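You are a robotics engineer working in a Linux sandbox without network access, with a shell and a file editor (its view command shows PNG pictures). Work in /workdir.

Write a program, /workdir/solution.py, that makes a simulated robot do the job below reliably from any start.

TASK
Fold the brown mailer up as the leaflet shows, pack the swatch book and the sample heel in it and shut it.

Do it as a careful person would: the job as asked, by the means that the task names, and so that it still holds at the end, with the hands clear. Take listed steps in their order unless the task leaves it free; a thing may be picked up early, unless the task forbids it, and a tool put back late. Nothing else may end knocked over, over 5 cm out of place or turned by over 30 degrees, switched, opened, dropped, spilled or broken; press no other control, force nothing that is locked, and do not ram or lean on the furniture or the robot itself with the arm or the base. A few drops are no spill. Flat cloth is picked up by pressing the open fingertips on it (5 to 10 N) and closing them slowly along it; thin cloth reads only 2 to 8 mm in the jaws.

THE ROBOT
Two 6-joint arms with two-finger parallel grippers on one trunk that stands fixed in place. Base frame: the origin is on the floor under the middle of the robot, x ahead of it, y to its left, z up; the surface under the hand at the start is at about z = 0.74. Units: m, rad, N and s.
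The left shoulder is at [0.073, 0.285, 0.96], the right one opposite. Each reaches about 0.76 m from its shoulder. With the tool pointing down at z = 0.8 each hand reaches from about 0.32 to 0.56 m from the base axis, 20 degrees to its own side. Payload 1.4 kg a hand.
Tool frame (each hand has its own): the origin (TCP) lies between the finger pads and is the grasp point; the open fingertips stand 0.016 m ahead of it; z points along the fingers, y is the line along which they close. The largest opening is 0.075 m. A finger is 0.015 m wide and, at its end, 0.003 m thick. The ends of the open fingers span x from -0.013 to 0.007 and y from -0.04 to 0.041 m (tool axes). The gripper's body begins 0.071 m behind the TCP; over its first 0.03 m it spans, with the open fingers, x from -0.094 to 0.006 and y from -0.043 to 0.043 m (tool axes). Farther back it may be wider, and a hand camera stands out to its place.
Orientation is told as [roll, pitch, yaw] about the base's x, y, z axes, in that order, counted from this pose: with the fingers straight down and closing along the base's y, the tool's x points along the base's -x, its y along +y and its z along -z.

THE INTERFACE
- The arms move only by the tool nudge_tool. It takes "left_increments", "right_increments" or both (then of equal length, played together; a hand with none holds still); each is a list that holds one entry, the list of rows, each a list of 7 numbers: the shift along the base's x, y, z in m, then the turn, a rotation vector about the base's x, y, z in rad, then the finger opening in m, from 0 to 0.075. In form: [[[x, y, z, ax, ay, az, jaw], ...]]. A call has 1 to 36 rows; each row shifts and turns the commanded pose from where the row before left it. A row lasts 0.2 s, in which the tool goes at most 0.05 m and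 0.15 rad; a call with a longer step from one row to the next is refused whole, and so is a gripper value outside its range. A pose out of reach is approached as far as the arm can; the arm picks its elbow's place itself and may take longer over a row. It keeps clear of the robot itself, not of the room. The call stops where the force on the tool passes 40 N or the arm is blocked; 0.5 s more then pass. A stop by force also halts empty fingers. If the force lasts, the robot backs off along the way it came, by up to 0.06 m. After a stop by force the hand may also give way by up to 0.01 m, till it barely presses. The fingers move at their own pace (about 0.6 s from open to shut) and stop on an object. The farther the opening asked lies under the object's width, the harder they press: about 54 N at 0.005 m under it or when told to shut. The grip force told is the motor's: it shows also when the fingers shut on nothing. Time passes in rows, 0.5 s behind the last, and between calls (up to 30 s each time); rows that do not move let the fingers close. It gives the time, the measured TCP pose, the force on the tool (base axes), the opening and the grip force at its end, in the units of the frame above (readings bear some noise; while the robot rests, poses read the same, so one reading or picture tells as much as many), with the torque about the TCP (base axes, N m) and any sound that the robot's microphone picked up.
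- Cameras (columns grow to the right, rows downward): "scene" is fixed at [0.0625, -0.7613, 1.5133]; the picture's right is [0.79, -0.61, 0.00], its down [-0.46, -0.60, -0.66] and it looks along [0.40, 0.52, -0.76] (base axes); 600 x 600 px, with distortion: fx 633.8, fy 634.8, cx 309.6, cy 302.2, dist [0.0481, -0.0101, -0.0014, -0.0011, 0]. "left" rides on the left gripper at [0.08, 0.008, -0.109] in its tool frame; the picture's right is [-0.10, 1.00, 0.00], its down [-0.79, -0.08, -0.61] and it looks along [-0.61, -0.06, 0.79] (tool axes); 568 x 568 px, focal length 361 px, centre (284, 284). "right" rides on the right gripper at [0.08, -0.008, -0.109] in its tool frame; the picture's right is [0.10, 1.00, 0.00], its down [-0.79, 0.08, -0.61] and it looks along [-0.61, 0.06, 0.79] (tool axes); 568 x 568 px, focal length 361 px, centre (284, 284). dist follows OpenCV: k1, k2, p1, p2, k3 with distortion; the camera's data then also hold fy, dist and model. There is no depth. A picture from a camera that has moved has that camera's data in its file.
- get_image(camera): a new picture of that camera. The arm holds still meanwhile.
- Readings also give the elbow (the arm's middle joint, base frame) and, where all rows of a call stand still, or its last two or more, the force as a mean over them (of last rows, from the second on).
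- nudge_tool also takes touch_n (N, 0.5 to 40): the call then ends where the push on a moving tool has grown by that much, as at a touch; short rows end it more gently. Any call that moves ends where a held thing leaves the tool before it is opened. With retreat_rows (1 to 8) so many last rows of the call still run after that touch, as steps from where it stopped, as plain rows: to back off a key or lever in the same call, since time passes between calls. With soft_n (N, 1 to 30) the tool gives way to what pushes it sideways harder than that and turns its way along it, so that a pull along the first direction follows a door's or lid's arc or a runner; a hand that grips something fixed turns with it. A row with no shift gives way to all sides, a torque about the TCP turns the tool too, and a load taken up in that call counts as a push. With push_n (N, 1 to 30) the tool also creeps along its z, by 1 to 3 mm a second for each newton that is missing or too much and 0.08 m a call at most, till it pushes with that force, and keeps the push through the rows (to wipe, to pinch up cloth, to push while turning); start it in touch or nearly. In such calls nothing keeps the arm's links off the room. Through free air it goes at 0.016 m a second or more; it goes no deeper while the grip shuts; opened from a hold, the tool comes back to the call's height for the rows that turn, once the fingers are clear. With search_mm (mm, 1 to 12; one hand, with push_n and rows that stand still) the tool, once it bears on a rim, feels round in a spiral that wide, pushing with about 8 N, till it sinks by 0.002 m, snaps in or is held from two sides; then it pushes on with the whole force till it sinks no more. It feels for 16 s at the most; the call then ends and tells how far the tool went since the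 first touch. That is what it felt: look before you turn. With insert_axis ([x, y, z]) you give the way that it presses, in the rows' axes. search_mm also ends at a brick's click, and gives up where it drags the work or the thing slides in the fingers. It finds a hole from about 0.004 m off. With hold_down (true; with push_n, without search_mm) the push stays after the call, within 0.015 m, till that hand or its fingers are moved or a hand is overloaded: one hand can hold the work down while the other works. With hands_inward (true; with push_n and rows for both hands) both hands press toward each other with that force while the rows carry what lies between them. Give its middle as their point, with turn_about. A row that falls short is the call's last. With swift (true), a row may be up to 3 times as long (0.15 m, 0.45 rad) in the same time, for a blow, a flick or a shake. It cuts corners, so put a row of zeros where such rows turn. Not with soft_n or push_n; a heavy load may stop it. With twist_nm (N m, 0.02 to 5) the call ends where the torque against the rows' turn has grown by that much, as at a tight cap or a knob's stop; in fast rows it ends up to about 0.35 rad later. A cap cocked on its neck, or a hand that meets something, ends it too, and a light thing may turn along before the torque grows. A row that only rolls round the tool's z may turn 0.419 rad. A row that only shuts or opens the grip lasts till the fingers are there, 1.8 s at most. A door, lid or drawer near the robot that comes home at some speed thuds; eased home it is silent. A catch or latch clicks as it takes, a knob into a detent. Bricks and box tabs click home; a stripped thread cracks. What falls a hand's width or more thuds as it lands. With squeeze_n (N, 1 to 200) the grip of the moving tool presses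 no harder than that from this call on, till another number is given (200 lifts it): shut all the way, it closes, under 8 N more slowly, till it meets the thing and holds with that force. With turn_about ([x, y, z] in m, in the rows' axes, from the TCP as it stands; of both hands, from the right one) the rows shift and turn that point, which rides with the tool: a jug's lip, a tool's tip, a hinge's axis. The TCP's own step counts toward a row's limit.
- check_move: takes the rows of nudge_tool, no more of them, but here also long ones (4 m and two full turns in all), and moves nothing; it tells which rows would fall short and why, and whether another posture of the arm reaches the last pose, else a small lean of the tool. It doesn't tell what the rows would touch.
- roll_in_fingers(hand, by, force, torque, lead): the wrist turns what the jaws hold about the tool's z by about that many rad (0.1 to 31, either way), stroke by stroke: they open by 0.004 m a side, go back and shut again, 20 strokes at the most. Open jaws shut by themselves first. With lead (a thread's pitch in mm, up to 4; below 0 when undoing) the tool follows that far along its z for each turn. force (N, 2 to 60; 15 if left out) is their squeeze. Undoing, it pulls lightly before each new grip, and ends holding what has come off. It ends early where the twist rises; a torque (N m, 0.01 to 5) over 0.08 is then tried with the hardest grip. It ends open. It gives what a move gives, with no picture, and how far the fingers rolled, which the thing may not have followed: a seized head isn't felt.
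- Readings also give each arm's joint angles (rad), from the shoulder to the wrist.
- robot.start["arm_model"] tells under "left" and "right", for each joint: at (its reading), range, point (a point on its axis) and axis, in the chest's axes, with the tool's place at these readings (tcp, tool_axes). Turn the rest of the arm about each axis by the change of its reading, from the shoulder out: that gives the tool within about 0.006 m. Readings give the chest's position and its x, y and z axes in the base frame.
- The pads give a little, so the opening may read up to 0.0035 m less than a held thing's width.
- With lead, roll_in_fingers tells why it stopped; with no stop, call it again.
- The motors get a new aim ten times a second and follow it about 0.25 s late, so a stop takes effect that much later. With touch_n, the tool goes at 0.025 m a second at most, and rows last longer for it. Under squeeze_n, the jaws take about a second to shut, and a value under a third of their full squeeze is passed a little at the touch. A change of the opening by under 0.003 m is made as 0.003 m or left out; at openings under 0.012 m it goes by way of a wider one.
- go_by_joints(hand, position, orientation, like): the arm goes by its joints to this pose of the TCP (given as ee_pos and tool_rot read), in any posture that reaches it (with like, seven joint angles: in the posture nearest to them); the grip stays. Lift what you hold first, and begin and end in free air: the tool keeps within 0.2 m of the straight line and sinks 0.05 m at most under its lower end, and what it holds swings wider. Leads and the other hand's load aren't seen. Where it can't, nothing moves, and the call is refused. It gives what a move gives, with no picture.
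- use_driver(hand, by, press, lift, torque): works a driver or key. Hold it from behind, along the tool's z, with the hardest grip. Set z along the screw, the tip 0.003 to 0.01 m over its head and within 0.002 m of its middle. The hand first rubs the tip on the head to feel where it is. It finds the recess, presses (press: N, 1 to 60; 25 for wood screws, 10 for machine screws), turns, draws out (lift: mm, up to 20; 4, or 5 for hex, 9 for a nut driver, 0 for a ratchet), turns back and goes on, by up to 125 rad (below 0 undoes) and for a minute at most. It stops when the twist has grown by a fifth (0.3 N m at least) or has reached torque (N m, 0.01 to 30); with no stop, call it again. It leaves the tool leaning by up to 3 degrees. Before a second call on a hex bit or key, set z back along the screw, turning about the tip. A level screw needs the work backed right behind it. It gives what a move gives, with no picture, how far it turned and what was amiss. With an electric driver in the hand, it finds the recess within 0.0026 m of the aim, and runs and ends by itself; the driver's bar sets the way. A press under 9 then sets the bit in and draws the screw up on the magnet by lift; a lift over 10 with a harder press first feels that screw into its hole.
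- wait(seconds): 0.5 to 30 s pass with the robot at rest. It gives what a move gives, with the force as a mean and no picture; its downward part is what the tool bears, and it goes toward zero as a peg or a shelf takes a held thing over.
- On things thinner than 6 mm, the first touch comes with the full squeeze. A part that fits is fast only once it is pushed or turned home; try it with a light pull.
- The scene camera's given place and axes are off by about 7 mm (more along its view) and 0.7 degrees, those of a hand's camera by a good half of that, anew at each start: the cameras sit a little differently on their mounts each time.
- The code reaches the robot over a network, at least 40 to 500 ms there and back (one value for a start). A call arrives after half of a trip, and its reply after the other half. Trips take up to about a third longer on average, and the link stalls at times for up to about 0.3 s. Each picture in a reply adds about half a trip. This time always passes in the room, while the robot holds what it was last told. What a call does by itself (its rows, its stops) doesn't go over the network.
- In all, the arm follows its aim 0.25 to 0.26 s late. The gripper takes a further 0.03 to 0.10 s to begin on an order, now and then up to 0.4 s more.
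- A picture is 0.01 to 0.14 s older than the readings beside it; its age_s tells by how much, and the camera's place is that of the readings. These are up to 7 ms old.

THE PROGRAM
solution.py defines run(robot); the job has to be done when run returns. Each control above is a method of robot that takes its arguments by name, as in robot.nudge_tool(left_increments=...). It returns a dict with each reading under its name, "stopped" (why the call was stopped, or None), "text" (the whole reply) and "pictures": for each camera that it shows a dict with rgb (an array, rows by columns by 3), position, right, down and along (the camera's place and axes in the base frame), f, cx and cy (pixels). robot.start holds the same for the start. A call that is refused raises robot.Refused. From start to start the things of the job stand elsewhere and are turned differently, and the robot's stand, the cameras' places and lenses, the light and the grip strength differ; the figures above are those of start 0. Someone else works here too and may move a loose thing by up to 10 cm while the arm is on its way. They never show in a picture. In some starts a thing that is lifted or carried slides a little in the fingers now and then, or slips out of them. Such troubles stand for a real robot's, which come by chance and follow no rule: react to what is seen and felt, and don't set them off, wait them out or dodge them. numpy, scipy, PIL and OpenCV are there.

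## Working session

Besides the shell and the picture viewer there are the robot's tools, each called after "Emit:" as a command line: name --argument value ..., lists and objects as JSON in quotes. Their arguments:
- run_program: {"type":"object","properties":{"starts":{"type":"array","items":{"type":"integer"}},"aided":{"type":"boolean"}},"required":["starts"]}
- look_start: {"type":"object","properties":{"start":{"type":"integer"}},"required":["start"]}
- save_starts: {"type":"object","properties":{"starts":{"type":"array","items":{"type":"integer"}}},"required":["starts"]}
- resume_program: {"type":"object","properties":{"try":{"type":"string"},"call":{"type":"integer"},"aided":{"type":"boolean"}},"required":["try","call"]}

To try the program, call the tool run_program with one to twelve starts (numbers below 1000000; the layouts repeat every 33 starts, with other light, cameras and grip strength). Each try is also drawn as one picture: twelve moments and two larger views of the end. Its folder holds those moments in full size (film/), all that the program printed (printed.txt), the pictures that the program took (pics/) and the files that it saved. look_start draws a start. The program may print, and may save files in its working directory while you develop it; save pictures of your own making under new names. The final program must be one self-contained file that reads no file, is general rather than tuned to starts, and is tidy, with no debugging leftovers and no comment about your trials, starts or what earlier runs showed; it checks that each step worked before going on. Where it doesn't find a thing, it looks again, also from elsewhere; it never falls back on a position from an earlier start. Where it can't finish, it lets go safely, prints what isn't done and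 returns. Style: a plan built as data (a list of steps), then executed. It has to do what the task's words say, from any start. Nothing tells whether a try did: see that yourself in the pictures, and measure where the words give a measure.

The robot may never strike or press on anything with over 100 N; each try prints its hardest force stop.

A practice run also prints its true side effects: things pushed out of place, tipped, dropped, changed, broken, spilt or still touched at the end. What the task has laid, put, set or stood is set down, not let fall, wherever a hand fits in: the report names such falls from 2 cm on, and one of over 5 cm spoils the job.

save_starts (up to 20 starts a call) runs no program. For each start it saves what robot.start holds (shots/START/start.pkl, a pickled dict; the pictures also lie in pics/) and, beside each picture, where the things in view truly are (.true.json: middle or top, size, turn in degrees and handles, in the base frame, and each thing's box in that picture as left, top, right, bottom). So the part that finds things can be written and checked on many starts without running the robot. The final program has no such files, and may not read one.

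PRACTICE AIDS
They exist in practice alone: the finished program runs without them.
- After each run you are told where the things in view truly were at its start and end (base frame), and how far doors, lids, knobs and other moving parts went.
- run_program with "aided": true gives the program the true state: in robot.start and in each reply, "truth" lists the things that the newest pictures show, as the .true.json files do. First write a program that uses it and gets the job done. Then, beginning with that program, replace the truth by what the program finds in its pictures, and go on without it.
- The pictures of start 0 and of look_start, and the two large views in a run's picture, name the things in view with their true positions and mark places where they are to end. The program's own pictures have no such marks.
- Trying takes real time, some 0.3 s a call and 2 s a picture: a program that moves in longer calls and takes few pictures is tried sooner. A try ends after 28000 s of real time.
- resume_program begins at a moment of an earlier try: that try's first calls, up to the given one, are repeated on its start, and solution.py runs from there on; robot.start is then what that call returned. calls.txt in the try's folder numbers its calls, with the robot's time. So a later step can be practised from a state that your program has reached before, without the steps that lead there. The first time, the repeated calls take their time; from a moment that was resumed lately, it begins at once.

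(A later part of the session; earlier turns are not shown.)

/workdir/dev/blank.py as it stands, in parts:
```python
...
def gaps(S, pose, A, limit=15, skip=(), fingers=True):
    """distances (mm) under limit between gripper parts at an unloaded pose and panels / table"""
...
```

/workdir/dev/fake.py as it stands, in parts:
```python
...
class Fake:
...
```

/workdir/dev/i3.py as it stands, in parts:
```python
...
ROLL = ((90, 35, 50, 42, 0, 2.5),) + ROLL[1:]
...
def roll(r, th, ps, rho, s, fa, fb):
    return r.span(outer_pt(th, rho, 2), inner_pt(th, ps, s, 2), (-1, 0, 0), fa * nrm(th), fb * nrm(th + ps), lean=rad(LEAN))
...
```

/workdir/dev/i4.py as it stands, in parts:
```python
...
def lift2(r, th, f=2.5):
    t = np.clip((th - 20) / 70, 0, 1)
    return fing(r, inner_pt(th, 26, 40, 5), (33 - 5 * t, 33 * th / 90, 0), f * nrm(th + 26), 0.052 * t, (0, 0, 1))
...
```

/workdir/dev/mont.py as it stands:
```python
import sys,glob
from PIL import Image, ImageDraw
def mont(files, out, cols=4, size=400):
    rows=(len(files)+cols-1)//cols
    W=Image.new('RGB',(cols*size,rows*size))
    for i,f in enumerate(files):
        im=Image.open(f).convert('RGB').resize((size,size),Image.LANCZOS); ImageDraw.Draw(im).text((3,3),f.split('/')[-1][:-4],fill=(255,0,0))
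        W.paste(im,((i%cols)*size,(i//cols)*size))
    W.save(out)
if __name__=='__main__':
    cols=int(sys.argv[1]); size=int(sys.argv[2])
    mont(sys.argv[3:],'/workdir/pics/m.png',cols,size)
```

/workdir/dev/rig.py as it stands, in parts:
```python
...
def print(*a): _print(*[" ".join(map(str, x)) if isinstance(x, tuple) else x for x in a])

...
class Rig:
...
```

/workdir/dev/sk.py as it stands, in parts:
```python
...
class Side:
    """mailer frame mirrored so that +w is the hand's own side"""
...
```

View /workdir/runs/064_start5/film.png

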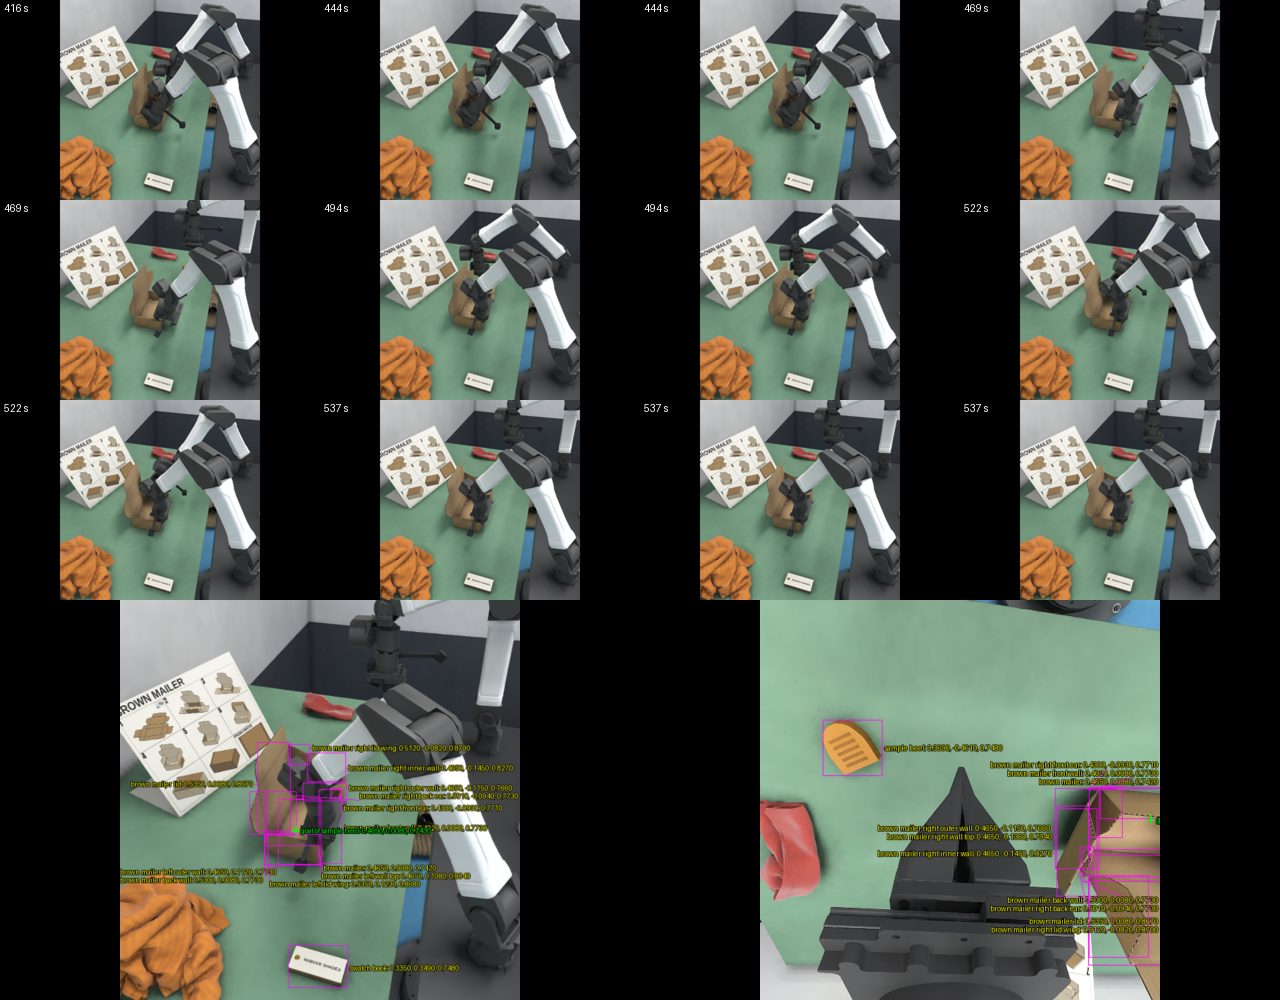

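```bash
cd /workdir; ls runs/064_start5/film runs/064_start5/pics; cat dev/g4.py dev/g0.py dev/i1.py dev/i2.py
```

```text
runs/064_start5/film:
00_416s.png
01_444s.png
02_444s.png
03_469s.png
04_469s.png
05_494s.png
06_494s.png
07_522s.png
08_522s.png
09_537s.png
10_537s.png
11_537s.png

runs/064_start5/pics:
228_left.json
228_left.png
235_left.json
235_left.png
262_left.json
262_left.png
263_scene.json
263_scene.png
from g3 import *
U0 = -25
def outer_pt(th, rho, off): return np.array([U0, 103.5 + rho * cs(th) + off * sn(th), 1.5 + rho * sn(th) - off * cs(th)])
def inner_pt(th, ps, s, off): return outer_pt(th, 69.5, 0) + [0, s * cs(th + ps) + off * sn(th + ps), s * sn(th + ps) - off * cs(th + ps)]
def nrm(a): return np.array([0, -sn(a), cs(a)])
def corner(r, th, f=0, up=0, rr=61, over=0):
    ga = max(th / 2, th - 22)
    return r.pose((0, 170 + rr * cs(th) + 3, rr * sn(th) - over), (0.0, 0.08, -1), (-1, 0, 0), 0.0, (0, -f * cs(ga), up - f * sn(ga)))
def lift(r, th, f=2.5):
    ps = max(50 - th, 25); return fing(r, inner_pt(th, ps, 18, 5), (35, 0, 0), f * nrm(th + ps))
def roll(r, th, ps, rho, s, fa, fb):
    return r.span(outer_pt(th, rho, 2), inner_pt(th, ps, s, 2), (-1, 0, 0), fa * nrm(th), fb * nrm(th + ps))
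ROLL = ((90, 35, 50, 33, 0, 2.5), (92, 65, 48, 40, 0, 3), (92, 95, 48, 42, 0, 3.2), (90, 120, 47, 42, 1.5, 3.2))
def clamp(r, z, jaw, fz=0): return r.pose((U0, min(106 - jaw * 500, 100), z), (0, 0, -1), (-1, 0, 0), jaw, (0, 0, -fz))
def strip(g, r, rep):
    h = r.h
    g.travel({h: [corner(r, 0, rr=85, over=-60)]}); g.go(h, *corner(r, 0, rr=85, over=-12), hold=1)
    land(g, h); h.dz += r.tip()[2] / 1000
    g.move({h: [corner(r, 0, 0, -2, 85), corner(r, 0, 0, -2, 61), corner(r, 0, 11, -2)]}, v=0.005, hold=1); rep('slid')
    g.move({h: [corner(r, a, 11, 1) for a in (8, 16, 26, 38, 50)]}, v=0.003, hold=1); rep('lifted')
    g.move({h: [corner(r, 40, 0, 0, 63), corner(r, 20, 0, 0, 85)]}, v=0.012)
    g.travel({h: [fing(r, (U0, 255, 20), (35, 0, 0))]})
    g.move({h: [fing(r, (U0, 235, 3), (35, 0, 0)), fing(r, (U0, 200, 3), (35, 0, 0)), lift(r, 0)]}, v=0.012, hold=1); rep('under')
    for t in (30, 60, 90): g.move({h: [lift(r, t - 15), lift(r, t)]}, v=0.012, hold=1); rep(t)
    for k in ROLL: g.move({h: [roll(r, *k)]}, v=0.01, w=0.1, hold=2); rep(k[1])
    g.pic('scene')
    g.move({h: [clamp(r, 32, 0.042, 2)]}, v=0.008, hold=1); rep('down')
    g.move({h: [clamp(r, 28, 0.025, 1)]}, v=0.004, hold=2); rep('25')
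    rr = g.move({h: [clamp(r, 28, 0.0, 1)]}, v=0.004, hold=4); rep('shut'); print(h.gap, {k: v for k, v in rr.items() if 'sound' in k or 'hear' in k})
    g.move({h: [clamp(r, 28, 0.025)]}, hold=3); rep('open')
    g.move({h: [clamp(r, 100, 0.025)]}, hold=1); rep('up')
def run(robot):
    g = Rig(robot); l = Side(g, g.R); centre(l, 24, (0, -4)); r = Side(g, g.L); g.pic('left')
    def rep(tag): print(tag, r.tip(), r.force(), g.angles(), g.n)
    strip(g, r, rep); print(mailer(g)); g.pic('scene'); g.pic('right')
from f1 import *
def axes(slope, yaw, roll):
    z = np.array([sn(yaw) * cs(slope), -cs(yaw) * cs(slope), -sn(slope)]); a = np.array([-cs(yaw), -sn(yaw), 0])
    b = np.array([-sn(yaw) * sn(slope), cs(yaw) * sn(slope), -cs(slope)])
    return z, a * cs(roll) + b * sn(roll)
def fing(S, tip, o, F=(0, 0, 0), jaw=0.0, finger=None):
    return S.pose(tip, *axes(*o), jaw, F, finger)
def ear_pt(k, th, ph, l=38, rho=17, off=5):
    """k=-1 front, +1 back: point outside the ear's face and the folding direction"""
    er = np.array([k * cs(th), 0, sn(th)]); n = np.array([-k * sn(th), 0, cs(th)]); w = np.array([0, 1., 0])
    d = -sn(ph) * w + cs(ph) * n
    return np.array([k * 64, 99, 1.5]) + rho * er + l * (cs(ph) * w + sn(ph) * n) - off * d, d
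def wall_pt(t, w, o, gap=0):
    """tip position for pushing the front wall at angle t"""
    if t < 80: return (-64 - 63 * cs(t) - 7 - gap, w, max(4, 63 * sn(t) - 18))
    return (-64 - 44 * cs(t) - (5 + gap) * sn(t), w, 44 * sn(t) - (4 + gap) * cs(t))
from h1 import *
def reporter(g, r):
    def rep(tag): m = g.truth['brown mailer']; print(tag, r.tip().round().astype(int), r.force().round().astype(int), g.angles().replace('=', '').replace('?', ''), '%d,%d,%d' % (m['centre'][0] * 1000, m['centre'][1] * 1000, m['yaw'] + 90), '#%d' % g.n)
    return rep
def front3(g, r, rep):
    R = r.h; o = (48, -8, 70)
    def P(t, f, gap=0): return fing(r, wall_pt(t, 48, o, gap), o, (f, 0, 0.3 * f * cs(t)) if t < 80 else (f * sn(t), 0, f * cs(t)))
    g.travel({R: [fing(r, (-135, 130, 90), (48, -15, 70))]}); g.move({R: [fing(r, (-142, 70, 40), (48, -15, 70))]}); g.move({R: [fing(r, (-143, 48, 9), o)]}, v=0.012, hold=1); rep('at')
    g.move({R: [P(t, f) for t, f in ((22, 2), (40, 4), (60, 5), (90, 6), (120, 6), (138, 7))]}, v=0.012, hold=4); rep('over')
    g.move({R: [P(120, 1), P(95, 0), P(79, 0, 12), fing(r, (-105, 100, 100), o)]}, v=0.02, hold=1); rep('rel')
def grip_key(S, th=90, jaw=0.0, f=0, up=0, F=(0, 0, 0)):
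    d = np.array([cs(th), -0.55, -sn(th)])
    return S.pose(np.array([-64 - 20 * cs(th), 56, 20 * sn(th)]) - up * unit(d), d, (0, 1, 0), jaw, np.array([0, 0, -f]) + F)
def grip(g, h, th, to=None, f=18):
    S = Side(g, h); T = S if to is None else Side(g, h, to, 0)
    g.travel({h: [grip_key(S, 78, 0.06, up=110)]}); g.move({h: [grip_key(S, 78, 0.06, up=0)]}, v=0.015)
    g.move({h: [grip_key(S, 78, 0.02), grip_key(S, 78)]}, hold=3)
    g.move({h: [grip_key(T, th, 0, 1)]}, v=0.012); g.move({h: [grip_key(T, th, 0, f)]}, v=0.012, hold=1); return T
def ungrip(g, S, th):
    h = S.h; g.move({h: [grip_key(S, th)]}, v=0.012); g.move({h: [grip_key(S, th, 0.06)]}, hold=2); g.move({h: [grip_key(S, 80, 0.06, up=110)]}, v=0.025)
def run(robot):
    g = Rig(robot); L, R = g.L, g.R; l, r = Side(g, L), Side(g, R); rep = reporter(g, r)
    g.go(R, *arc(r, 24, 140, 0))
    g.move({L: [(L.p + 0.002 * Z, L.R), (L.p + 0.09 * Z,)]}, v=0.02)
    hold(l, 0, 62, 22, lean=(0, -0.6), cam=(0, 1, 0))
    g.move({R: [arc(r, t, 140, 3) for t in (23, 35, 48, 60, 76, 88)]}, v=0.02, hold=4); rep('up')
    g.move({R: [arc(r, t, 140, 0) for t in (70, 55, 36)] + [arc(r, 34, 140, 0, w=180)]}, v=0.025); g.expect(back=41, front=18)
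    g.travel({R: [fing(r, (30, 220, 130), (48, 0, 40))]})
    unhold(l); l = Side(g, L); hold(l, 20, 15, 24, lean=(0, -0.7), cam=(-1, 0, 0)); r = Side(g, R); rep = reporter(g, r)
    front3(g, r, rep); g.expect(front=72); g.travel({R: [fing(r, (30, 220, 130), (48, 0, 40))]})
    unhold(l); l = Side(g, L); hold(l, 20, 200, 26, lean=(0, -0.5), cam=(-1, 0.6, 0)); r = Side(g, R); rep = reporter(g, r); rep('held')
    g.travel({R: [arc(r, 26, 140, 0, w=180)]}); g.move({R: [arc(r, 26, 140, 0)] + [wall(r, 1, *k) for k in BACK[1:6]]}, v=0.015)
    g.move({R: [wall(r, 1, *k) for k in BACK[6:]]}, v=0.012, w=0.1, hold=1); rep(140)
    g.move({R: [wall(r, 1, 144, 46, 52, BACK[-1][3], 12, tilt=28)]}, v=0.01, hold=2); rep(144)
    for k in range(3): wait(g, 6); rep('dwelt')
    g.move({R: [wall(r, 1, *k[:4], k[4] / 3) for k in BACK[:3:-1]] + [wall(r, 1, 80, 128, 80, (20, 22, -8)), wall(r, 1, 78, 128, 190, (20, 22, -8))]}, v=0.015, w=0.1, hold=1); g.expect(back=88)
    unhold(l); park(g, L, R); g.pic('right'); rep('free')
    l = grip(g, L, 85, (0.45, 0)); g.expect((0.45, 0), front=85); g.pic('left'); g.pic('scene'); print(L.gap, l.tip(), l.wrench()); rep('gripped')
from i1 import *
EAR = {-1: [(0, 52, 0, 85), (60, 50, 12, 80), (110, 45, 18, 45), (150, 42, 14, 10)], 1: [(-30, 35, 2, 0), (60, 37, 35, 0), (150, 37, 44, 0)]}
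def ear2(g, r, k, rep, th=85, top=144):
    def P(ph, f, off=5, up=0):
        p, d = ear_pt(k, th, ph, off=off); T = np.array(EAR[k]); o = [np.interp(ph, T[:, 0], T[:, i]) for i in (1, 2, 3)]
        return fing(r, p - up * axes(*o)[0], o, f * d)
    a = 0 if k < 0 else -30
    A = [P(0, 0, 45, 90), P(0, 0, 45, 30), P(0, 0, 45, 8), P(0, 0, 22)] if k < 0 else [fing(r, x, (35, 12, 0)) for x in ((125, 215, 60), (135, 165, 30), (135, 130, 17))] + [P(a, 0, 15)]
    g.travel({r.h: A[:1]}); g.move({r.h: A[1:2]}); g.move({r.h: A[2:]}, v=0.015, hold=1)
    for A in (range(a, 46, 15), range(60, top + 1, 21)):
        g.move({r.h: [P(ph, 2.5 if ph < 50 else 2) for ph in A]}, v=0.012, hold=1)
    wait(g, 6)
    g.move({r.h: [P(125, 0), P(100, 0), P(80, 0, 12), P(80, 0, 12, 80)]}, v=0.02, hold=1); rep('rel')
def ears(g, b):
    r = Side(g, b); rep = reporter(g, r)
    ear2(g, r, -1, rep); g.expect(**{'fear' + b.name[0].upper(): 88})
    g.travel({b: [fing(r, (20, 230, 80), (40, 10, 0))]})
    ear2(g, r, 1, rep); g.expect(**{'bear' + b.name[0].upper(): 88}); park(g, b)
def all_ears(g):
    L, R = g.L, g.R; g.expect(front=86, back=86, bear=-31)
    if g.fake: g.go(L, *grip_key(Side(g, L), 85))
    T = Side(g, L, (0.41, 0), 0); g.move({L: [grip_key(Side(g, L, (0.45, 0), 0), 85, 0, 1), grip_key(T, 85, 0, 1), grip_key(T, 85, 0, 18)]}, v=0.012, hold=1); g.expect((0.41, 0))
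    ears(g, R); ungrip(g, T, 85); park(g, L); g.pic('right')
    grip(g, R, 85, (0.42, 0)); g.pic('right'); ears(g, L)
```

```bash
cd /workdir && cat dev/blank.py dev/h1.py dev/f1.py dev/f2.py dev/g2.py dev/fake.py
```

```text
"""articulated blank (mm, mailer frame u,v,z) and the real gripper's hull"""
from kin import *
import col
def mirror(P): return P + [(u, -v) for u, v in P[::-1]]
# name: parent, hinge point, hinge axis (positive = fold up), outline
PANELS = {'base': (None, (0, 0), (1, 0), mirror([(-64, 103.5), (64, 103.5)])),
          'front': ('base', (-64, 0), (0, 1), mirror([(-127, 99), (-64, 99)])),
          'back': ('base', (64, 0), (0, -1), mirror([(64, 99), (127, 99)])),
          'lid': ('back', (127, 0), (0, -1), mirror([(127, 92), (251, 92)])),
          'flap': ('lid', (251, 0), (0, -1), mirror([(251, 88), (292, 88), (303, 83), (308, 71)]))}
for n, s in (('L', 1), ('R', -1)):
    f = lambda P, k=1: [(k * u, s * v) for u, v in P]
    ear = [(67.5, 99), (125, 99), (123, 133), (110, 157), (71, 157), (67.5, 153.5)]
    PANELS.update({'fear' + n: ('front', (0, s * 99), (s, 0), f(ear, -1)), 'bear' + n: ('back', (0, s * 99), (s, 0), f(ear)),
                   'outer' + n: ('base', (0, s * 103.5), (s, 0), f([(-65.5, 103.5), (65.5, 103.5), (65.5, 166.5), (-65.5, 166.5)])),
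                   'top' + n: ('outer' + n, (0, s * 166.5), (s, 0), f([(-62, 166.5), (62, 166.5), (62, 173), (-62, 173)])),
                   'inner' + n: ('top' + n, (0, s * 173), (s, 0), f([(-62, 173), (62, 173), (60, 233), (-60, 233)])),
                   'wing' + n: ('lid', (0, s * 92), (s, 0), f([(130, 92), (244, 92), (224, 145), (180, 145), (162.5, 134), (145, 121), (134.5, 106)]))})
def frames(A):
    T = {}
    for n, (par, p, ax, _) in PANELS.items():
        if par is None: T[n] = (np.eye(3), np.zeros(3)); continue
        R = axis_rot(np.array([*ax, 0.]), np.radians(A.get(n, A.get(n[:-1], 0)))); p = np.array([*p, 1.5]); Rp, tp = T[par]
        T[n] = (Rp @ R, Rp @ (p - R @ p) + tp)
    return T
def polys(A):
    T = frames(A); return {n: np.array([(*q, 1.5) for q in v[3]]) @ T[n][0].T + T[n][1] for n, v in PANELS.items()}
def gripper(jaw, a5=None):
    j = jaw / 2; P = {}
    prof = [(16, -4, 3), (-4, -15, 7), (-24, -28, 15), (-39, -40, 22), (-52, -60, 28), (-71, -94, 28)]
    for g, n in ((1, '+'), (-1, '-')):
        for k, (a, b) in enumerate(((0, 2), (2, 4), (4, 5))):
            P['f%s%d' % (n, k)] = [(x, g * (j + y), z) for z, xa, yb in (prof[a], prof[b]) for x in (xa, 7) for y in (0, yb)]
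    P['body'] = [(x, y, z) for x in (-94, 6) for y in (-43, 43) for z in (-71, -101)]
    P['motor'] = [(-44 + x, y, z) for x in (-42, 29) for y in (-29, 29) for z in (-101, -196)]
    P['cam'] = [(88 + x, y, -118 + z) for x in (-19, 19) for y in (-22, 22) for z in (-19, 19)]
    P['arm'] = [(x, y, z) for x in (-20, 80) for y in (-8, 8) for z in (-112, -138)]
    if a5 is not None:
        n = np.cross(a5, [0, 0, 1]); c = np.array([-44, 0, -166.])
        P['j5'] = [c + a5 * l + n * y + np.array([0, 0, z]) for l in (30, 88) for y in (-30, 30) for z in (-30, 30)]
    return {k: np.array(v, float) for k, v in P.items()}
def gaps(S, pose, A, limit=15, skip=(), fingers=True):
    """distances (mm) under limit between gripper parts at an unloaded pose and panels / table"""
    p, R, jaw = getattr(pose, 'nom', pose); M = S.M @ np.diag([1, S.h.side, 1]); Rm = M.T @ R; pm = M.T @ (p - S.O) * 1000
    K = col.links(S.h.chain, S.h.chain.ik(p, R)[0]); c5 = p + R @ (-.044, 0, -.1663); a5 = K['a5'] * np.sign(K['a5'] @ np.cross(K['n'], K['W'] - c5)) * np.sign(K['n'][1])
    G = {k: v @ Rm.T + pm for k, v in gripper(jaw * 1000, R.T @ a5).items() if fingers or k[0] != 'f'}; B = polys(A)
    box = lambda a, b: np.maximum(a.min(0) - b.max(0), b.min(0) - a.max(0)).max()
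    pairs = [(a, b) for a in G for b in B if b not in skip and box(G[a], B[b]) < limit + 2]; pad = lambda v: v[np.arange(8) % len(v)]
    d = col.gilbert(np.array([G[a] for a, b in pairs]), np.array([pad(B[b]) for a, b in pairs]), 60) - 1.5 if pairs else []
    out = {}
    for (a, b), x in zip(pairs, d):
        k = (a[0] if a[0] == 'f' else a) + ':' + b
        if x < min(limit, out.get(k, 99)): out[k] = round(x)
    for a in ('body', 'motor', 'cam', 'j5'):
        if G[a][:, 2].min() < limit: out[a + ':table'] = round(G[a][:, 2].min())
    return out
NAMES = dict(front='front wall', back='back wall', lid='lid', flap='tuck flap')
for n, w in (('L', 'left '), ('R', 'right ')):
    NAMES.update({'fear' + n: w + 'front ear', 'bear' + n: w + 'back ear', 'outer' + n: w + 'outer wall', 'top' + n: w + 'wall top', 'inner' + n: w + 'inner wall', 'wing' + n: w + 'lid wing'})
def touch(S, pose, A, name):
    """how far (mm) the gripper is from a panel's outer face along its normal, and where (flat blank u, |v|)"""
    from scipy.spatial import ConvexHull
    import cv2
    p, R, jaw = getattr(pose, 'nom', pose); M = S.M @ np.diag([1, S.h.side, 1]); Rm = M.T @ R; pm = M.T @ (p - S.O) * 1000
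    Rp, tp = frames(A)[name]; o = np.array(PANELS[name][3]); g = np.mgrid[o[:, 0].min():o[:, 0].max():1.5, o[:, 1].min():o[:, 1].max():1.5].reshape(2, -1).T
    g = g[[cv2.pointPolygonTest(o.astype(np.float32), tuple(map(float, x)), False) >= 0 for x in g]]; best = (999, None, None)
    for k, v in gripper(jaw * 1000).items():
        E = ConvexHull((v @ Rm.T + pm - tp) @ Rp).equations; c = g @ E[:, :2].T + E[:, 3]; n = E[:, 2]
        with np.errstate(all='ignore'): t = -c / n
        hi = np.where(n > 1e-9, t, 1e9).min(1); lo = np.where(n < -1e-9, t, -1e9).max(1); ok = (hi > lo) & (np.where(abs(n) <= 1e-9, c, -1).max(1) < 0) & (lo < 0)
        if ok.any():
            i = np.where(ok, hi, -1e9).argmax()
            if -hi[i] < best[0]: best = (round(-hi[i]), round(abs(g[i, 0])), round(abs(g[i, 1])))
    return best
from g4 import *
def wall(S, k, t, rr, w, o, f=0, gap=0, tilt=90):
    """fingertip on the outside of the front (k=-1) or back (k=1) wall"""
    a = max(t, 180 - tilt) if t > 130 else t
    return fing(S, (k * (64 + rr * cs(t) + (5 + gap) * sn(t)), w, 1.5 + rr * sn(t) - (5 + gap) * cs(t)), o, f * np.array([-k * sn(a), 0, cs(a)]))
BACK = [(26, 140, 80, (18, 22, -6), 0), (45, 140, 80, (18, 22, -6), 2), (65, 140, 80, (18, 22, -6), 2), (85, 135, 80, (18, 22, -6), 2), (100, 128, 80, (20, 22, -8), 2.3), (114, 120, 80, (22, 20, -5), 2.5),
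        (128, 100, 75, (30, 14, 12), 3), (136, 72, 62, (42, 0, 45), 5), (140, 47, 52, (52, -12, 80), 8)]
def wait(g, s): g.take(g.robot.wait(seconds=s)); g.n += 1; g.save()
def press(g, r, k, o, rep):
    for t, f in ((144, 15), (149, 19.5)):
        g.move({r.h: [wall(r, k, t, 46, 52, o, f, tilt=28)]}, v=0.01, hold=2); rep(t)
    wait(g, 8)
def back(g):
    L, R = g.L, g.R; l, r = Side(g, L), Side(g, R)
    def rep(tag): print(tag, r.tip(), r.force(), g.angles(), mailer(g)[8:-7], g.n)
    g.go(R, *arc(r, 24, 140, 0))
    g.move({L: [(L.p + 0.002 * Z, L.R), (L.p + 0.09 * Z,)]}, v=0.02)
    hold(l, 0, 62, 22, lean=(0, -0.6), cam=(0, 1, 0))
    g.move({R: [arc(r, t, 140, 3) for t in (23, 35, 48, 60, 76, 88)]}, v=0.02, hold=8); rep('up')
    g.move({R: [arc(r, t, 140, 0) for t in (70, 55, 36)]}, v=0.025)
    unhold(l); l = Side(g, L); hold(l, 20, 200, 26, lean=(0, -0.5), cam=(-1, 0.6, 0)); r = Side(g, R); rep('held')
    g.move({R: [wall(r, 1, *k) for k in BACK[1:6]]}, v=0.015, hold=1); rep('114')
    for k in BACK[6:]: g.move({R: [wall(r, 1, *k)]}, v=0.012, w=0.1, hold=1); rep(k[0])
    press(g, r, 1, BACK[-1][3], rep); rep('dwelt')
    g.move({R: [wall(r, 1, 152, 46, 52, (52, -12, 80), 4)] + [wall(r, 1, *k[:4], k[4] / 3) for k in BACK[:3:-1]] + [wall(r, 1, 88, 128, 80, (20, 22, -8)), wall(r, 1, 86, 128, 190, (20, 22, -8))]}, v=0.015, w=0.1, hold=1); rep('rel')
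    unhold(l); park(g, L, R); g.pic('left'); rep('free')
from sk import *
def ang(g, k): return g.truth[k]['now']
def hold(S, u, w, f, lean=(-0.2, -0.8), cam=(-1, 1, 0), pull=(0, 0), low=3):
    g, h = S.g, S.h; P = lambda z, F: S.pose((u, w, z), (*lean, -1), cam, 0, F)
    g.travel({h: [P(90, (0, 0, 0)), P(25, (0, 0, 0))]})
    g.move({h: [P(low, (0, 0, 0)), P(low, (0, 0, -f / 2)), P(low, (*pull, -f))]}, v=0.012, hold=1)
    S.up = [P(low, (0, 0, -f / 2)), P(low, (0, 0, 0)), P(90, (0, 0, 0))]
def unhold(S): S.g.move({S.h: S.up}, v=0.02)
def b2(g, top=42):
    L, R = g.L, g.R; l, r = Side(g, L), Side(g, R)
    def pad(th, f=0, up=0, rr=191, over=0):
        ga = max(0, th - 10) if th > 4 else 0
        if th: up = up + (f * sn(min(th, 10)) if th < 10 else 0)
        return r.pose((64 - rr * cs(th) - 3, 35, rr * sn(th) - over), (-0.08, -0.2, -1), (0, 1, 0), 0, (f * cs(ga), -0.1 * f, up - f * sn(ga)))
    def rep(tag): print(tag, r.tip(), r.force(), g.angles(), mailer(g)[7:], g.n)
    hold(l, 95, -5, 22, pull=(-4, 0))
    g.move({R: [pad(0, rr=215, over=-60), pad(0, rr=215, over=-12)]}, hold=1)
    land(g, R); R.dz = r.tip()[2] / 1000
    g.move({R: [pad(0, 0, -2, 215), pad(0, 0, -2, 191), pad(0, 13, -2)]}, v=0.005, hold=1); rep('slid')
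    for a in (10, 18, 24, 32, top):
        g.move({R: [pad(a, 13 if a < 35 else 11, 0.5)]}, v=0.004, hold=1); rep(a)
    g.move({R: [pad(30, 4), pad(18, 2), pad(14, 0, 0, 215), pad(25, 0, 0, 225)]}, v=0.012, hold=1); rep('rel')
    unhold(l); park(g, L, R); g.pic('scene'); rep('free')
def run(robot):
    g = Rig(robot); b2(g)
from f1 import *
def side(S, u, w, z, slope, yaw=20, F=(0, 0, 0)):
    return S.pose((u, w, z), (sn(yaw) * cs(slope), -cs(yaw) * cs(slope), -sn(slope)), (-1, -0.3, 0), 0, F)
def b1(g):
    L, R = g.L, g.R; l, r = Side(g, L), Side(g, R)
    def rep(tag): print(tag, r.tip(), r.force(), g.angles(), mailer(g)[7:], g.n)
    hold(l, -85, 30, 24, lean=(0, -0.55), cam=(-0.2, 1, 0))
    g.move({R: [side(r, 200, 185, 90, 40), side(r, 200, 175, 14, 35)]}, hold=1)
    land(g, R); R.dz += r.tip()[2] / 1000; rep('landed')
    g.move({R: [side(r, 200, 175, -1, 35), side(r, 212, 125, -1, 35)]}, v=0.008, hold=1); rep('under')
    def arc(c, rr=272): return side(r, -64 + rr * cs(c), 90, rr * sn(c), 12, 15, (-1.5 * sn(c), 0, 1.5 * cs(c)))
    g.move({R: [side(r, 212, 120, 25, 30), arc(12)]}, v=0.012, hold=1); rep('in')
    for c in (25, 40, 55, 66): g.move({R: [arc(c - 7), arc(c)]}, v=0.02, hold=1); rep(c)
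    g.pic('scene')
    g.move({R: [arc(c) for c in (55, 45, 35, 25, 15)]}, v=0.025, hold=1); rep('down')
    return l, r
def run(robot):
    g = Rig(robot); b1(g)
from g1 import *
from f3 import side
def arc(r, t, rr, f, fr=0.0, w=80):
    k = np.clip((t - 80) / 60, 0, 1)
    return fing(r, (64 + rr * cs(t) + 6 * sn(t), w, rr * sn(t) - 6 * cs(t)), (18 + 10 * k, 22, -6 - 34 * k), (-f * sn(t) - fr * cs(t), 0, f * cs(t) - fr * sn(t)))
def front(g, r, rep):
    R = r.h; o = (48, -8, 70)
    def P(t, f, gap=0): return fing(r, wall_pt(t, 48, o, gap), o, (f, 0, 0.3 * f * cs(t)) if t < 80 else (f * sn(t), 0, f * cs(t)))
    g.travel({R: [fing(r, (-135, 130, 90), (48, -15, 70))]}); g.move({R: [fing(r, (-142, 70, 30), (48, -15, 70)), P(18, 0, 12)]}, hold=1); rep('at')
    for t, f in ((18, 2), (40, 4), (60, 5), (90, 6), (120, 6), (142, 8)):
        g.move({R: [P(t, f)]}, v=0.012, hold=1); rep(t)
    g.move({R: [P(120, 1), P(95, 0), P(79, 0, 12), fing(r, (-105, 100, 100), o)]}, v=0.02, hold=1); rep('rel')
def run(robot):
    g = Rig(robot); L, R = g.L, g.R; l, r = Side(g, L), Side(g, R)
    def rep(tag): print(tag, r.tip(), r.force(), g.angles(), mailer(g)[8:-7], g.n)
    g.go(R, *arc(r, 24, 140, 0))
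    g.move({L: [(L.p + 0.002 * Z, L.R), (L.p + 0.09 * Z,)]}, v=0.02)
    hold(l, 0, 62, 22, lean=(0, -0.6), cam=(0, 1, 0))
    g.move({R: [arc(r, t, 140, 3) for t in (23, 35, 48, 60, 76, 88)]}, v=0.02, hold=1); rep('up')
    g.move({R: [arc(r, t, 140, 0) for t in (70, 55, 36)] + [arc(r, 34, 140, 0, w=180)]}, v=0.025)
    g.travel({R: [fing(r, (30, 220, 130), (48, 0, 40))]})
    unhold(l); l = Side(g, L); hold(l, 30, 15, 24, lean=(0, -0.7), cam=(-1, 0, 0)); r = Side(g, R); rep('held')
    front(g, r, rep); g.travel({R: [fing(r, (30, 220, 130), (48, 0, 40))]})
    unhold(l); l = Side(g, L); hold(l, 20, 200, 26, lean=(0, -0.5), cam=(-1, 0.6, 0)); r = Side(g, R); rep('held')
    g.travel({R: [arc(r, 26, 140, 0, w=180)]})
    g.move({R: [arc(r, 26, 140, 0)] + [arc(r, t, np.interp(t, (80, 160), (140, 108)), 2.2, 0.5) for t in range(40, 161, 12)]}, v=0.015, hold=1)
    rep('over')
    g.move({R: [arc(r, t, 110, 0) for t in (140, 120, 100, 80, 68)] + [arc(r, 68, 110, 0, w=190)]}, v=0.02, hold=1)
    unhold(l); park(g, L, R); rep('free')
"""dry run: python3 fake.py MODULE START [x y yawdeg]"""
from rig import *
import sys, importlib, os
class Fake:
    class Refused(Exception): pass
    def __init__(s, n, at=None):
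        s.start = pickle.load(open(f'/workdir/shots/{n}/start.pkl', 'rb')); T = {}
        for c in ('scene', 'left', 'right'):
            for t in json.load(open(f'/workdir/shots/{n}/pics/000_{c}.true.json'))['things']: T[t['name']] = t
        if at: T['brown mailer'].update(centre=[at[0], at[1], 0.741], yaw=at[2] - 90)
        s.start['truth'] = list(T.values()); s.H = {n: Hand(n, s.start, s.start['arm_model'][n]) for n in ('left', 'right')}
    def reply(s):
        r = dict(s.start, stopped=None, text=''); r.pop('arm_model')
        for n, h in s.H.items():
            p = h.cp.copy(); low = min((p + h.cR @ [0, k * h.jaw / 2, 0.016])[2] for k in (1, -1)); p[2] += max(0, 0.74 - low)
            h.q, e = h.chain.ik(p, h.cR, h.q)
            r.update({n + '_ee_pos': p, n + '_tool_rot': to_rpy(h.cR), n + '_joint angles': np.insert(h.q, 2, 0), n + '_finger_gap': h.jaw})
        return {k: v for k, v in r.items() if k in ('stopped', 'text', 'truth', 'pictures', 'clock') or k.startswith(('left_', 'right_'))}
    def nudge_tool(s, **k):
        for n, h in s.H.items():
            for w in k.get(n + '_increments', [[]])[0]:
                h.cp = h.cp + w[:3]; h.cR = rot(w[3:6]) @ h.cR; h.jaw = w[6]; h.q, e = h.chain.ik(h.cp, h.cR, h.q, 3)
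        return s.reply()
    def get_image(s, camera): return s.reply()
    def wait(s, seconds): return s.reply()
if __name__ == '__main__':
    os.chdir('/tmp'); importlib.import_module(sys.argv[1]).run(Fake(int(sys.argv[2]), [float(x) for x in sys.argv[3:]]))
```

```bash
cd /workdir && cat > dev/t24.py <<'EOF'
from fake import *
from i4 import *
import blank
g = Rig(Fake(5, (0.465, 0, 0))); r = Side(g, g.R)
A0 = dict(front=90, back=90, fear=88, bear=88, wingR=14)
for th in range(0, 91, 15):
    print(th, blank.gaps(r, lift2(r, th), dict(A0, outerR=th, innerR=26), 30))
for k in ((90, 40, 48, 40, 0, 2.5),) + ROLL[1:]:
    print(k, blank.gaps(r, roll(r, *k), dict(A0, outerR=90, topR=k[1] * .5, innerR=k[1] * .5), 30))
EOF
cd dev && python3 t24.py; cd ..; python3 dev/mont.py 3 600 runs/064_start5/film/05_494s.png runs/064_start5/film/07_522s.png runs/064_start5/pics/262_left.png
```

```text
0 {'f:innerR': -1, 'body:table': 26}
15 {'f:innerR': 0}
30 {'f:innerR': 1}
45 {'f:innerR': 1}
60 {'f:innerR': 1, 'f:outerR': 28, 'f:topR': 22}
75 {'f:innerR': 1, 'f:outerR': 16, 'f:topR': 11}
90 {'f:innerR': 1, 'f:fearR': 6, 'f:bearR': 29, 'f:outerR': 3, 'f:topR': 3}
90 40 48 40 0 2.5 {'f:innerR': 1, 'f:fearR': 0, 'f:bearR': 11, 'f:outerR': 0, 'f:topR': 13}
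92 65 48 40 0 3 {'f:innerR': 0, 'f:fearR': -1, 'f:bearR': 11, 'f:outerR': 0, 'f:topR': 10}
92 95 48 42 0 3.2 {'f:innerR': 0, 'f:fearR': 0, 'f:bearR': 11, 'f:outerR': 0, 'f:topR': 5}
90 120 47 42 1.5 3.2 {'f:topR': 2, 'f:innerR': 0, 'f:front': 30, 'f:fearR': 3, 'f:bearR': 11, 'f:outerR': 1}
```

```bash
cd /workdir && for t in 044 058 059 060 061 062 063; do echo == $t; grep -h "rlw\|llw" runs/${t}_start5/printed.txt | cut -c1-150 | head -12; done
```

```text
== 044
in [210.9 103.5  63.6] [-0.8 -3.8  0.1] lowl=1 fwl=5 bwl=16 rlwg=7 ld=2 [0.381, -0.011, 0.747] yaw 4 tilt 5 40
25 [186.1 100.3 109.6] [-0.3 -3.3  1.9] lowl=2 fwl=13 bwl=21 rlwg=12 ld=3 [0.38, -0.011, 0.756] yaw 4 tilt 13 41
40 [148.5  99.5 169.6] [-0.6 -3.5  1.7] lowl=4 fwl=27 bwl=23 rlwg=13 ld=4 [0.374, -0.011, 0.771] yaw 4 tilt 27 42
55 [ 95.3  94.7 220.7] [-1.1 -2.2  1.1] lowl=6 fwl=43 bwl=24 rlwg=11 ld=5 [0.364, -0.012, 0.786] yaw 4 tilt 43 43
66 [ 48.8  93.4 242.6] [-1.1 -1.9  1.7] lowl=6 fwl=52 bwl=25 rlwg=20 ld=5 [0.357, -0.013, 0.792] yaw 4 tilt 52 44
down [199.7  89.5  78.3] [-0.4  0.   0.1] lowl=3 fwl=14 bwl=11 rlwg=7 [0.38, -0.011, 0.757] yaw 4 tilt 14 46
== 058
up [ 79.9  85.3 129.4] [-4.3 -0.7  2.1] bw=80 fw=18 l=3 rlw=25 0.376, -0.009, 0.742] yaw 2 51
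at [-142.4   47.3   10.8] [-0.1 -0.7 -1.7] bw=34 fw=18 rlw=16 0.376, -0.009, 0.741] yaw 2 59
over [-33.1  50.1  34.4] [ 4.5 -1.3 -6.6] bw=34 fw=137 lfe=-4 rfe=-4 rlw=16 0.376, -0.009, 0.741] yaw 2 60
rel [-106.9  100.4   97. ] [0.  1.1 2.2] bw=34 fw=72 rlw=16 0.376, -0.009, 0.741] yaw 2 61
held [ 27.4 220.  129.8] [ 0.3 -0.   0.2] bw=34 fw=72 rlw=16 0.376, -0.009, 0.742] yaw 2 65
140 [11.5 55.5 39.8] [-2.8 -1.6 -9.8] bw=142 fw=72 lbe=-11 rbe=-11 rlw=16 0.376, -0.009, 0.741] yaw 2 68
144 [ 8.6 55.9 35.5] [ -3.5  -1.5 -13.8] bw=145 fw=72 lbe=-19 rbe=-19 rlw=16 0.376, -0.009, 0.741] yaw 2 69
dwelt [ 6.4 56.  31.9] [ -3.5  -0.8 -12.3] bw=149 fw=72 lbe=-32 rbe=-32 rlw=16 0.376, -0.009, 0.741] yaw 2 70
dwelt [ 4.5 56.4 29.1] [ -3.4  -0.3 -11.2] bw=153 fw=72 lbe=-46 rbe=-46 rlw=15 0.376, -0.009, 0.741] yaw 2 71
dwelt [ 3.1 56.4 26.3] [-3.4  0.2 -9.9] bw=156 fw=69 lbe=-58 rbe=-58 rlw=12 0.376, -0.009, 0.741] yaw 2 72
free [-88.  318.5 184.9] [ 0.1 -0.1  2.7] bw=94? fw=68? lbe=-31 rbe=-31 rlw=14 0.376, -0.009, 0.742] yaw 2 77
gripped [-87.8 318.2 184.8] [ 0.  -0.   2.8] bw=86 fw=86 lbe=-31 rbe=-31 rlw=14? 0.443, -0.004, 0.742] yaw -1 84
== 059
at [-89.3 136.1  15.1] [-0.2  1.   1.6] bw=85 fw=83 lbe=-31 rbe=-31 rlw=14? 0.431, 0.0, 0.742] yaw 0 88
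45 [-38.4 122.   25.8] [ 1.3 -0.1 -0.1] bw=85 fw=83 lbe=-31 rbe=-31 rfe=62 rlw=14 0.431, 0.0, 0.742] yaw 0 89
155 [-50.9  65.9  20.2] [-1.1 -0.9 -0.5] bw=85 fw=83 lbe=-31 rbe=-31 rfe=160 rlw=14 0.431, 0.0, 0.742] yaw 0 90
dwelt [-50.9  66.   20. ] [-1.  -0.9 -0.5] bw=85 fw=83 lbe=-31 rbe=-31 rfe=160 rlw=14 0.431, 0.0, 0.742] yaw 0 91
rel [-47.6 170.3  77.4] [-0.   0.4  1.4] bw=85 fw=83 lbe=-31 rbe=-31 rfe=94 rlw=14 0.431, 0.0, 0.742] yaw 0 92
at [120.6 134.6  37. ] [-0.5 -6.2 -5.1] bw=75 fw=85 lbe=-31 rbe=-49 rfe=94 rlw=14 0.431, 0.001, 0.744] yaw 0 96
40 [ 28.5 123.6  16.1] [0.2 0.2 0.4] bw=83 fw=83 lbe=-31 rbe=-31 rfe=94 rlw=14 0.43, 0.001, 0.742] yaw 0 97
155 [53.3 66.7 30. ] [ 1.6 -1.7 -1.8] bw=83 fw=83 lbe=-31 rbe=-31 rfe=94 rlw=14 0.43, 0.001, 0.742] yaw 0 98
dwelt [53.3 66.8 29.9] [ 1.6 -1.8 -1.8] bw=83 fw=83 lbe=-31 rbe=-31 rfe=94 rlw=14 0.43, 0.001, 0.742] yaw 0 99
rel [-10.  167.   66.7] [-1.   1.7  1.5] bw=83 fw=83 lbe=-31 rbe=-31 rfe=94 rlw=14 0.43, 0.001, 0.742] yaw 0 100
at [-86.2 136.9  16.7] [-0.1  0.   0. ] bw=83 fw=87 lbe=-31 rbe=-31? rfe=92 rlw=14? 0.423, 0.001, 0.742] yaw 1 116
45 [-36.3 122.8  25.7] [ 1.1 -0.3 -0.1] bw=83 fw=87 lbe=-31 lfe=61 rbe=-31? rfe=92 rlw=14? 0.423, 0.001, 0.742] yaw 1 117
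== 060
touch [ 57.9  90.6 116.4] [-2.2  0.1  0.7] bw=92 fw=92 lbe=96? lfe=96 llw=22 l=6 rbe=-29? rfe=92 rlw=14? 0.451, 0.003, 0.742] yaw 3 134
rel [105.6 219.  116.3] [ 0.2  0.  -0.3] bw=92 fw=92 lbe=96? lfe=96? llw=8 rbe=-29 rfe=92 rlw=14 0.451, 0.003, 0.742] yaw 3 135
slid [-10.4 229.8   0.7] [ -0.  -10.2  -2.4] bw=92 fw=92 lbe=96? lfe=96 llw=8? rbe=-29 rfe=92 rlw=14 0.451, 0.003, 0.742] yaw 3 143
lifted [ -7.8 211.2  44.8] [-0.5 -9.6 -3.3] bw=92 fw=92 lbe=96? lfe=96 liw=30 llw=8 lwt=15 rbe=-29 rfe=92 rlw=14? 0.452, 0.002, 0.742] yaw 2 144
under [  3.9 206.7  17.9] [-0.2 -9.8 -2.7] bw=92 fw=92 lbe=96? lfe=96 liw=22 llw=8? lwt=6 rbe=-29 rfe=92 rlw=14 0.453, -0.005, 0.741] yaw 1 147
90 [ -7.8 114.   76.9] [ 0.9 -6.9 -0.7] bw=91 fw=92 lbe=96? lfe=96 liw=-11 llw=12 low=78 lwt=-7 rbe=-29 rfe=92 rlw=14? 0.453, -0.005, 0.742] yaw 0 148
35 [ -1.2 111.9  58.8] [-0.1 -7.2  0.8] bw=88 fw=92 lbe=96? lfe=96 liw=-18 llw=18 low=84 lwt=-11 rbe=-29 rfe=92 rlw=14? 0.459, -0.013, 0.743] yaw -3 1
65 [ -0.  105.7  62. ] [ 1.4 -8.2 -5.8] bw=76 fw=92 lbe=96? lfe=96 liw=-12 llw=63 low=91 lwt=-5 rbe=-28 rfe=92 rlw=14? 0.459, -0.017, 0.742] yaw -3 15
95 [  2.4 104.1  69.9] [  4.1  -7.4 -13.3] bw=79 fw=92 lbe=96? lfe=114 llw=91 low=91 lwt=6 rbe=-28 rfe=92 rlw=14? 0.459, -0.017, 0.741] yaw -3 151
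120 [ 3.3 97.6 75.2] [  4.2  -4.2 -14.6] bw=79 fw=92 lbe=96? lfe=110 liw=10 llw=120 low=91 lwt=11 rbe=-28 rfe=92 rlw=14? 0.459, -0.017, 0.741] yaw -3 
down [ 3.5 97.9 75.1] [  8.4  -5.4 -22.3] bw=80 fw=92 lbe=96? lfe=110 liw=12 llw=128 low=91 lwt=15 rbe=-28 rfe=92 rlw=14? 0.459, -0.017, 0.741] yaw -3
25 [ 6.5 92.3 73.9] [  8.8  -4.1 -21.5] bw=79 fw=92 lbe=96? lfe=106 liw=10 llw=127 low=91 lwt=17 rbe=-28 rfe=92 rlw=14? 0.459, -0.017, 0.741] yaw -3 1
== 061
rel [-48 169  76] [0 1 2] bw84 fw82 lbe-31 rbe-31 rfe88 rlw14 422,1,0 #92
rel [-10 168  66] [-1  2  2] bw82 fw82 lbe-31 rbe86 rfe88 rlw14 422,1,0 #100
rel [-44 170  81] [0 0 0] bw81 fw87 lbe-31 lfe89 rbe86 rfe88 rlw14 419,3,1 #119
rel [ -7 168  68] [-1  2  2] bw80 fw87 lbe86 lfe89 rbe86 rfe88 rlw14 418,3,1 #127
touch [ 61  81 102] [-2  0  0] bw92 fw90 lbe86 lfe89 rbe86 rfe88 rlw14 418,4,1 #131
rel [ 96 199  96] [0 0 0] bw92 fw87 lbe86 lfe89 rbe86 rfe88 rlw14 418,4,1 #132
slid [-12 229   1] [  0 -10  -2] bw91 fw90 lbe86 lfe89 rbe86 rfe88 rlw14 459,4,2 #142
lifted [-12 211  45] [  0 -10  -3] bw91 fw90 lbe86 lfe89 liw30 lwt15 rbe86 rfe88 rlw14 459,4,2 #143
under [ -8 216  13] [ 0 -1  1] bw91 fw90 lbe86 lfe89 liw14 low3 lwt3 rbe86 rfe88 rlw14 459,4,2 #146
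90 [-11  91 109] [ 1 -3 -1] bw91 fw90 lbe90 lfe90 liw20 low90 lwt8 rbe86 rfe88 rlw14 459,4,2 #147
35 [ -8  87 112] [  6  -8 -10] bw91 fw90 lbe90 lfe90 liw21 low90 lwt23 rbe86 rfe88 rlw14 462,1,0 #148
65 [-1 84 79] [ 1 -3 -6] bw91 fw90 lbe90 lfe90 liw26 low90 lwt37 rbe86 rfe88 rlw14 463,0,0 #149
== 062
full [-4 89 35] [ 1  1 -2] bw90 fw90 lbe90 lfe90 liw94 low90 lwt75 rbe86 rfe88 rlw14 462,0,0 #155
open [-6 87 32] [ 0  1 -2] bw90 fw90 lbe90 lfe90 liw85 low89 lwt78 rbe86 rfe88 rlw14 462,0,0 #157
low [-6 86 15] [ 1  1 -3] bw90 fw90 lbe90 lfe90 liw83 low89 lwt84 rbe86 rfe88 rlw14 462,0,0 #158
shut [-5 92 15] [ 1  1 -3] bw90 fw90 lbe90 lfe90 liw111 low90 lwt69 rbe86 rfe88 rlw14 462,0,0 #159
open [-9 90 11] [ 1  0 -2] bw90 fw90 lbe90 lfe90 liw98 low89 lwt74 rbe86 rfe88 rlw14 462,0,0 #161
== 063
lean [ 5 90 15] [ 3  0 -2] bw90 fw90 lbe90 lfe90 liw91 low89 lwt75 rbe86 rfe88 rlw14 462,0,0 #162
shut [ 6 96 16] [ 3  0 -2] bw90 fw90 lbe90 lfe90 liw111 low90 lwt69 rbe86 rfe88 rlw14 462,0,0 #163
8 [ 5 96 13] [  9  -1 -16] bw90 fw90 lbe90 lfe90 liw110 low90 lwt70 rbe86 rfe88 rlw14 462,0,0 #164
16 [ 4 96 11] [ 10  -1 -23] bw90 fw90 lbe90 lfe90 liw110 low90 lwt70 rbe86 rfe88 rlw14 462,0,0 #165
24 [ 0 99  4] [  9   0 -28] bw90 fw90 lbe90 lfe90 liw108 low90 lwt72 rbe86 rfe88 rlw14 462,0,0 #166
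30 [ -3 100   1] [ 10   0 -33] bw90 fw90 lbe90 lfe90 liw103 low90 lwt77 rbe86 rfe88 rlw14 462,0,0 #167
unload [ 6 96 14] [  6   0 -10] bw90 fw90 lbe90 lfe90 liw101 low90 lwt79 rbe86 rfe88 rlw14 463,0,0 #168
open [15 90 16] [ 2  0 -3] bw90 fw90 lbe90 lfe90 liw99 low90 lwt80 rbe86 rfe88 rlw14 463,0,0 #169
```

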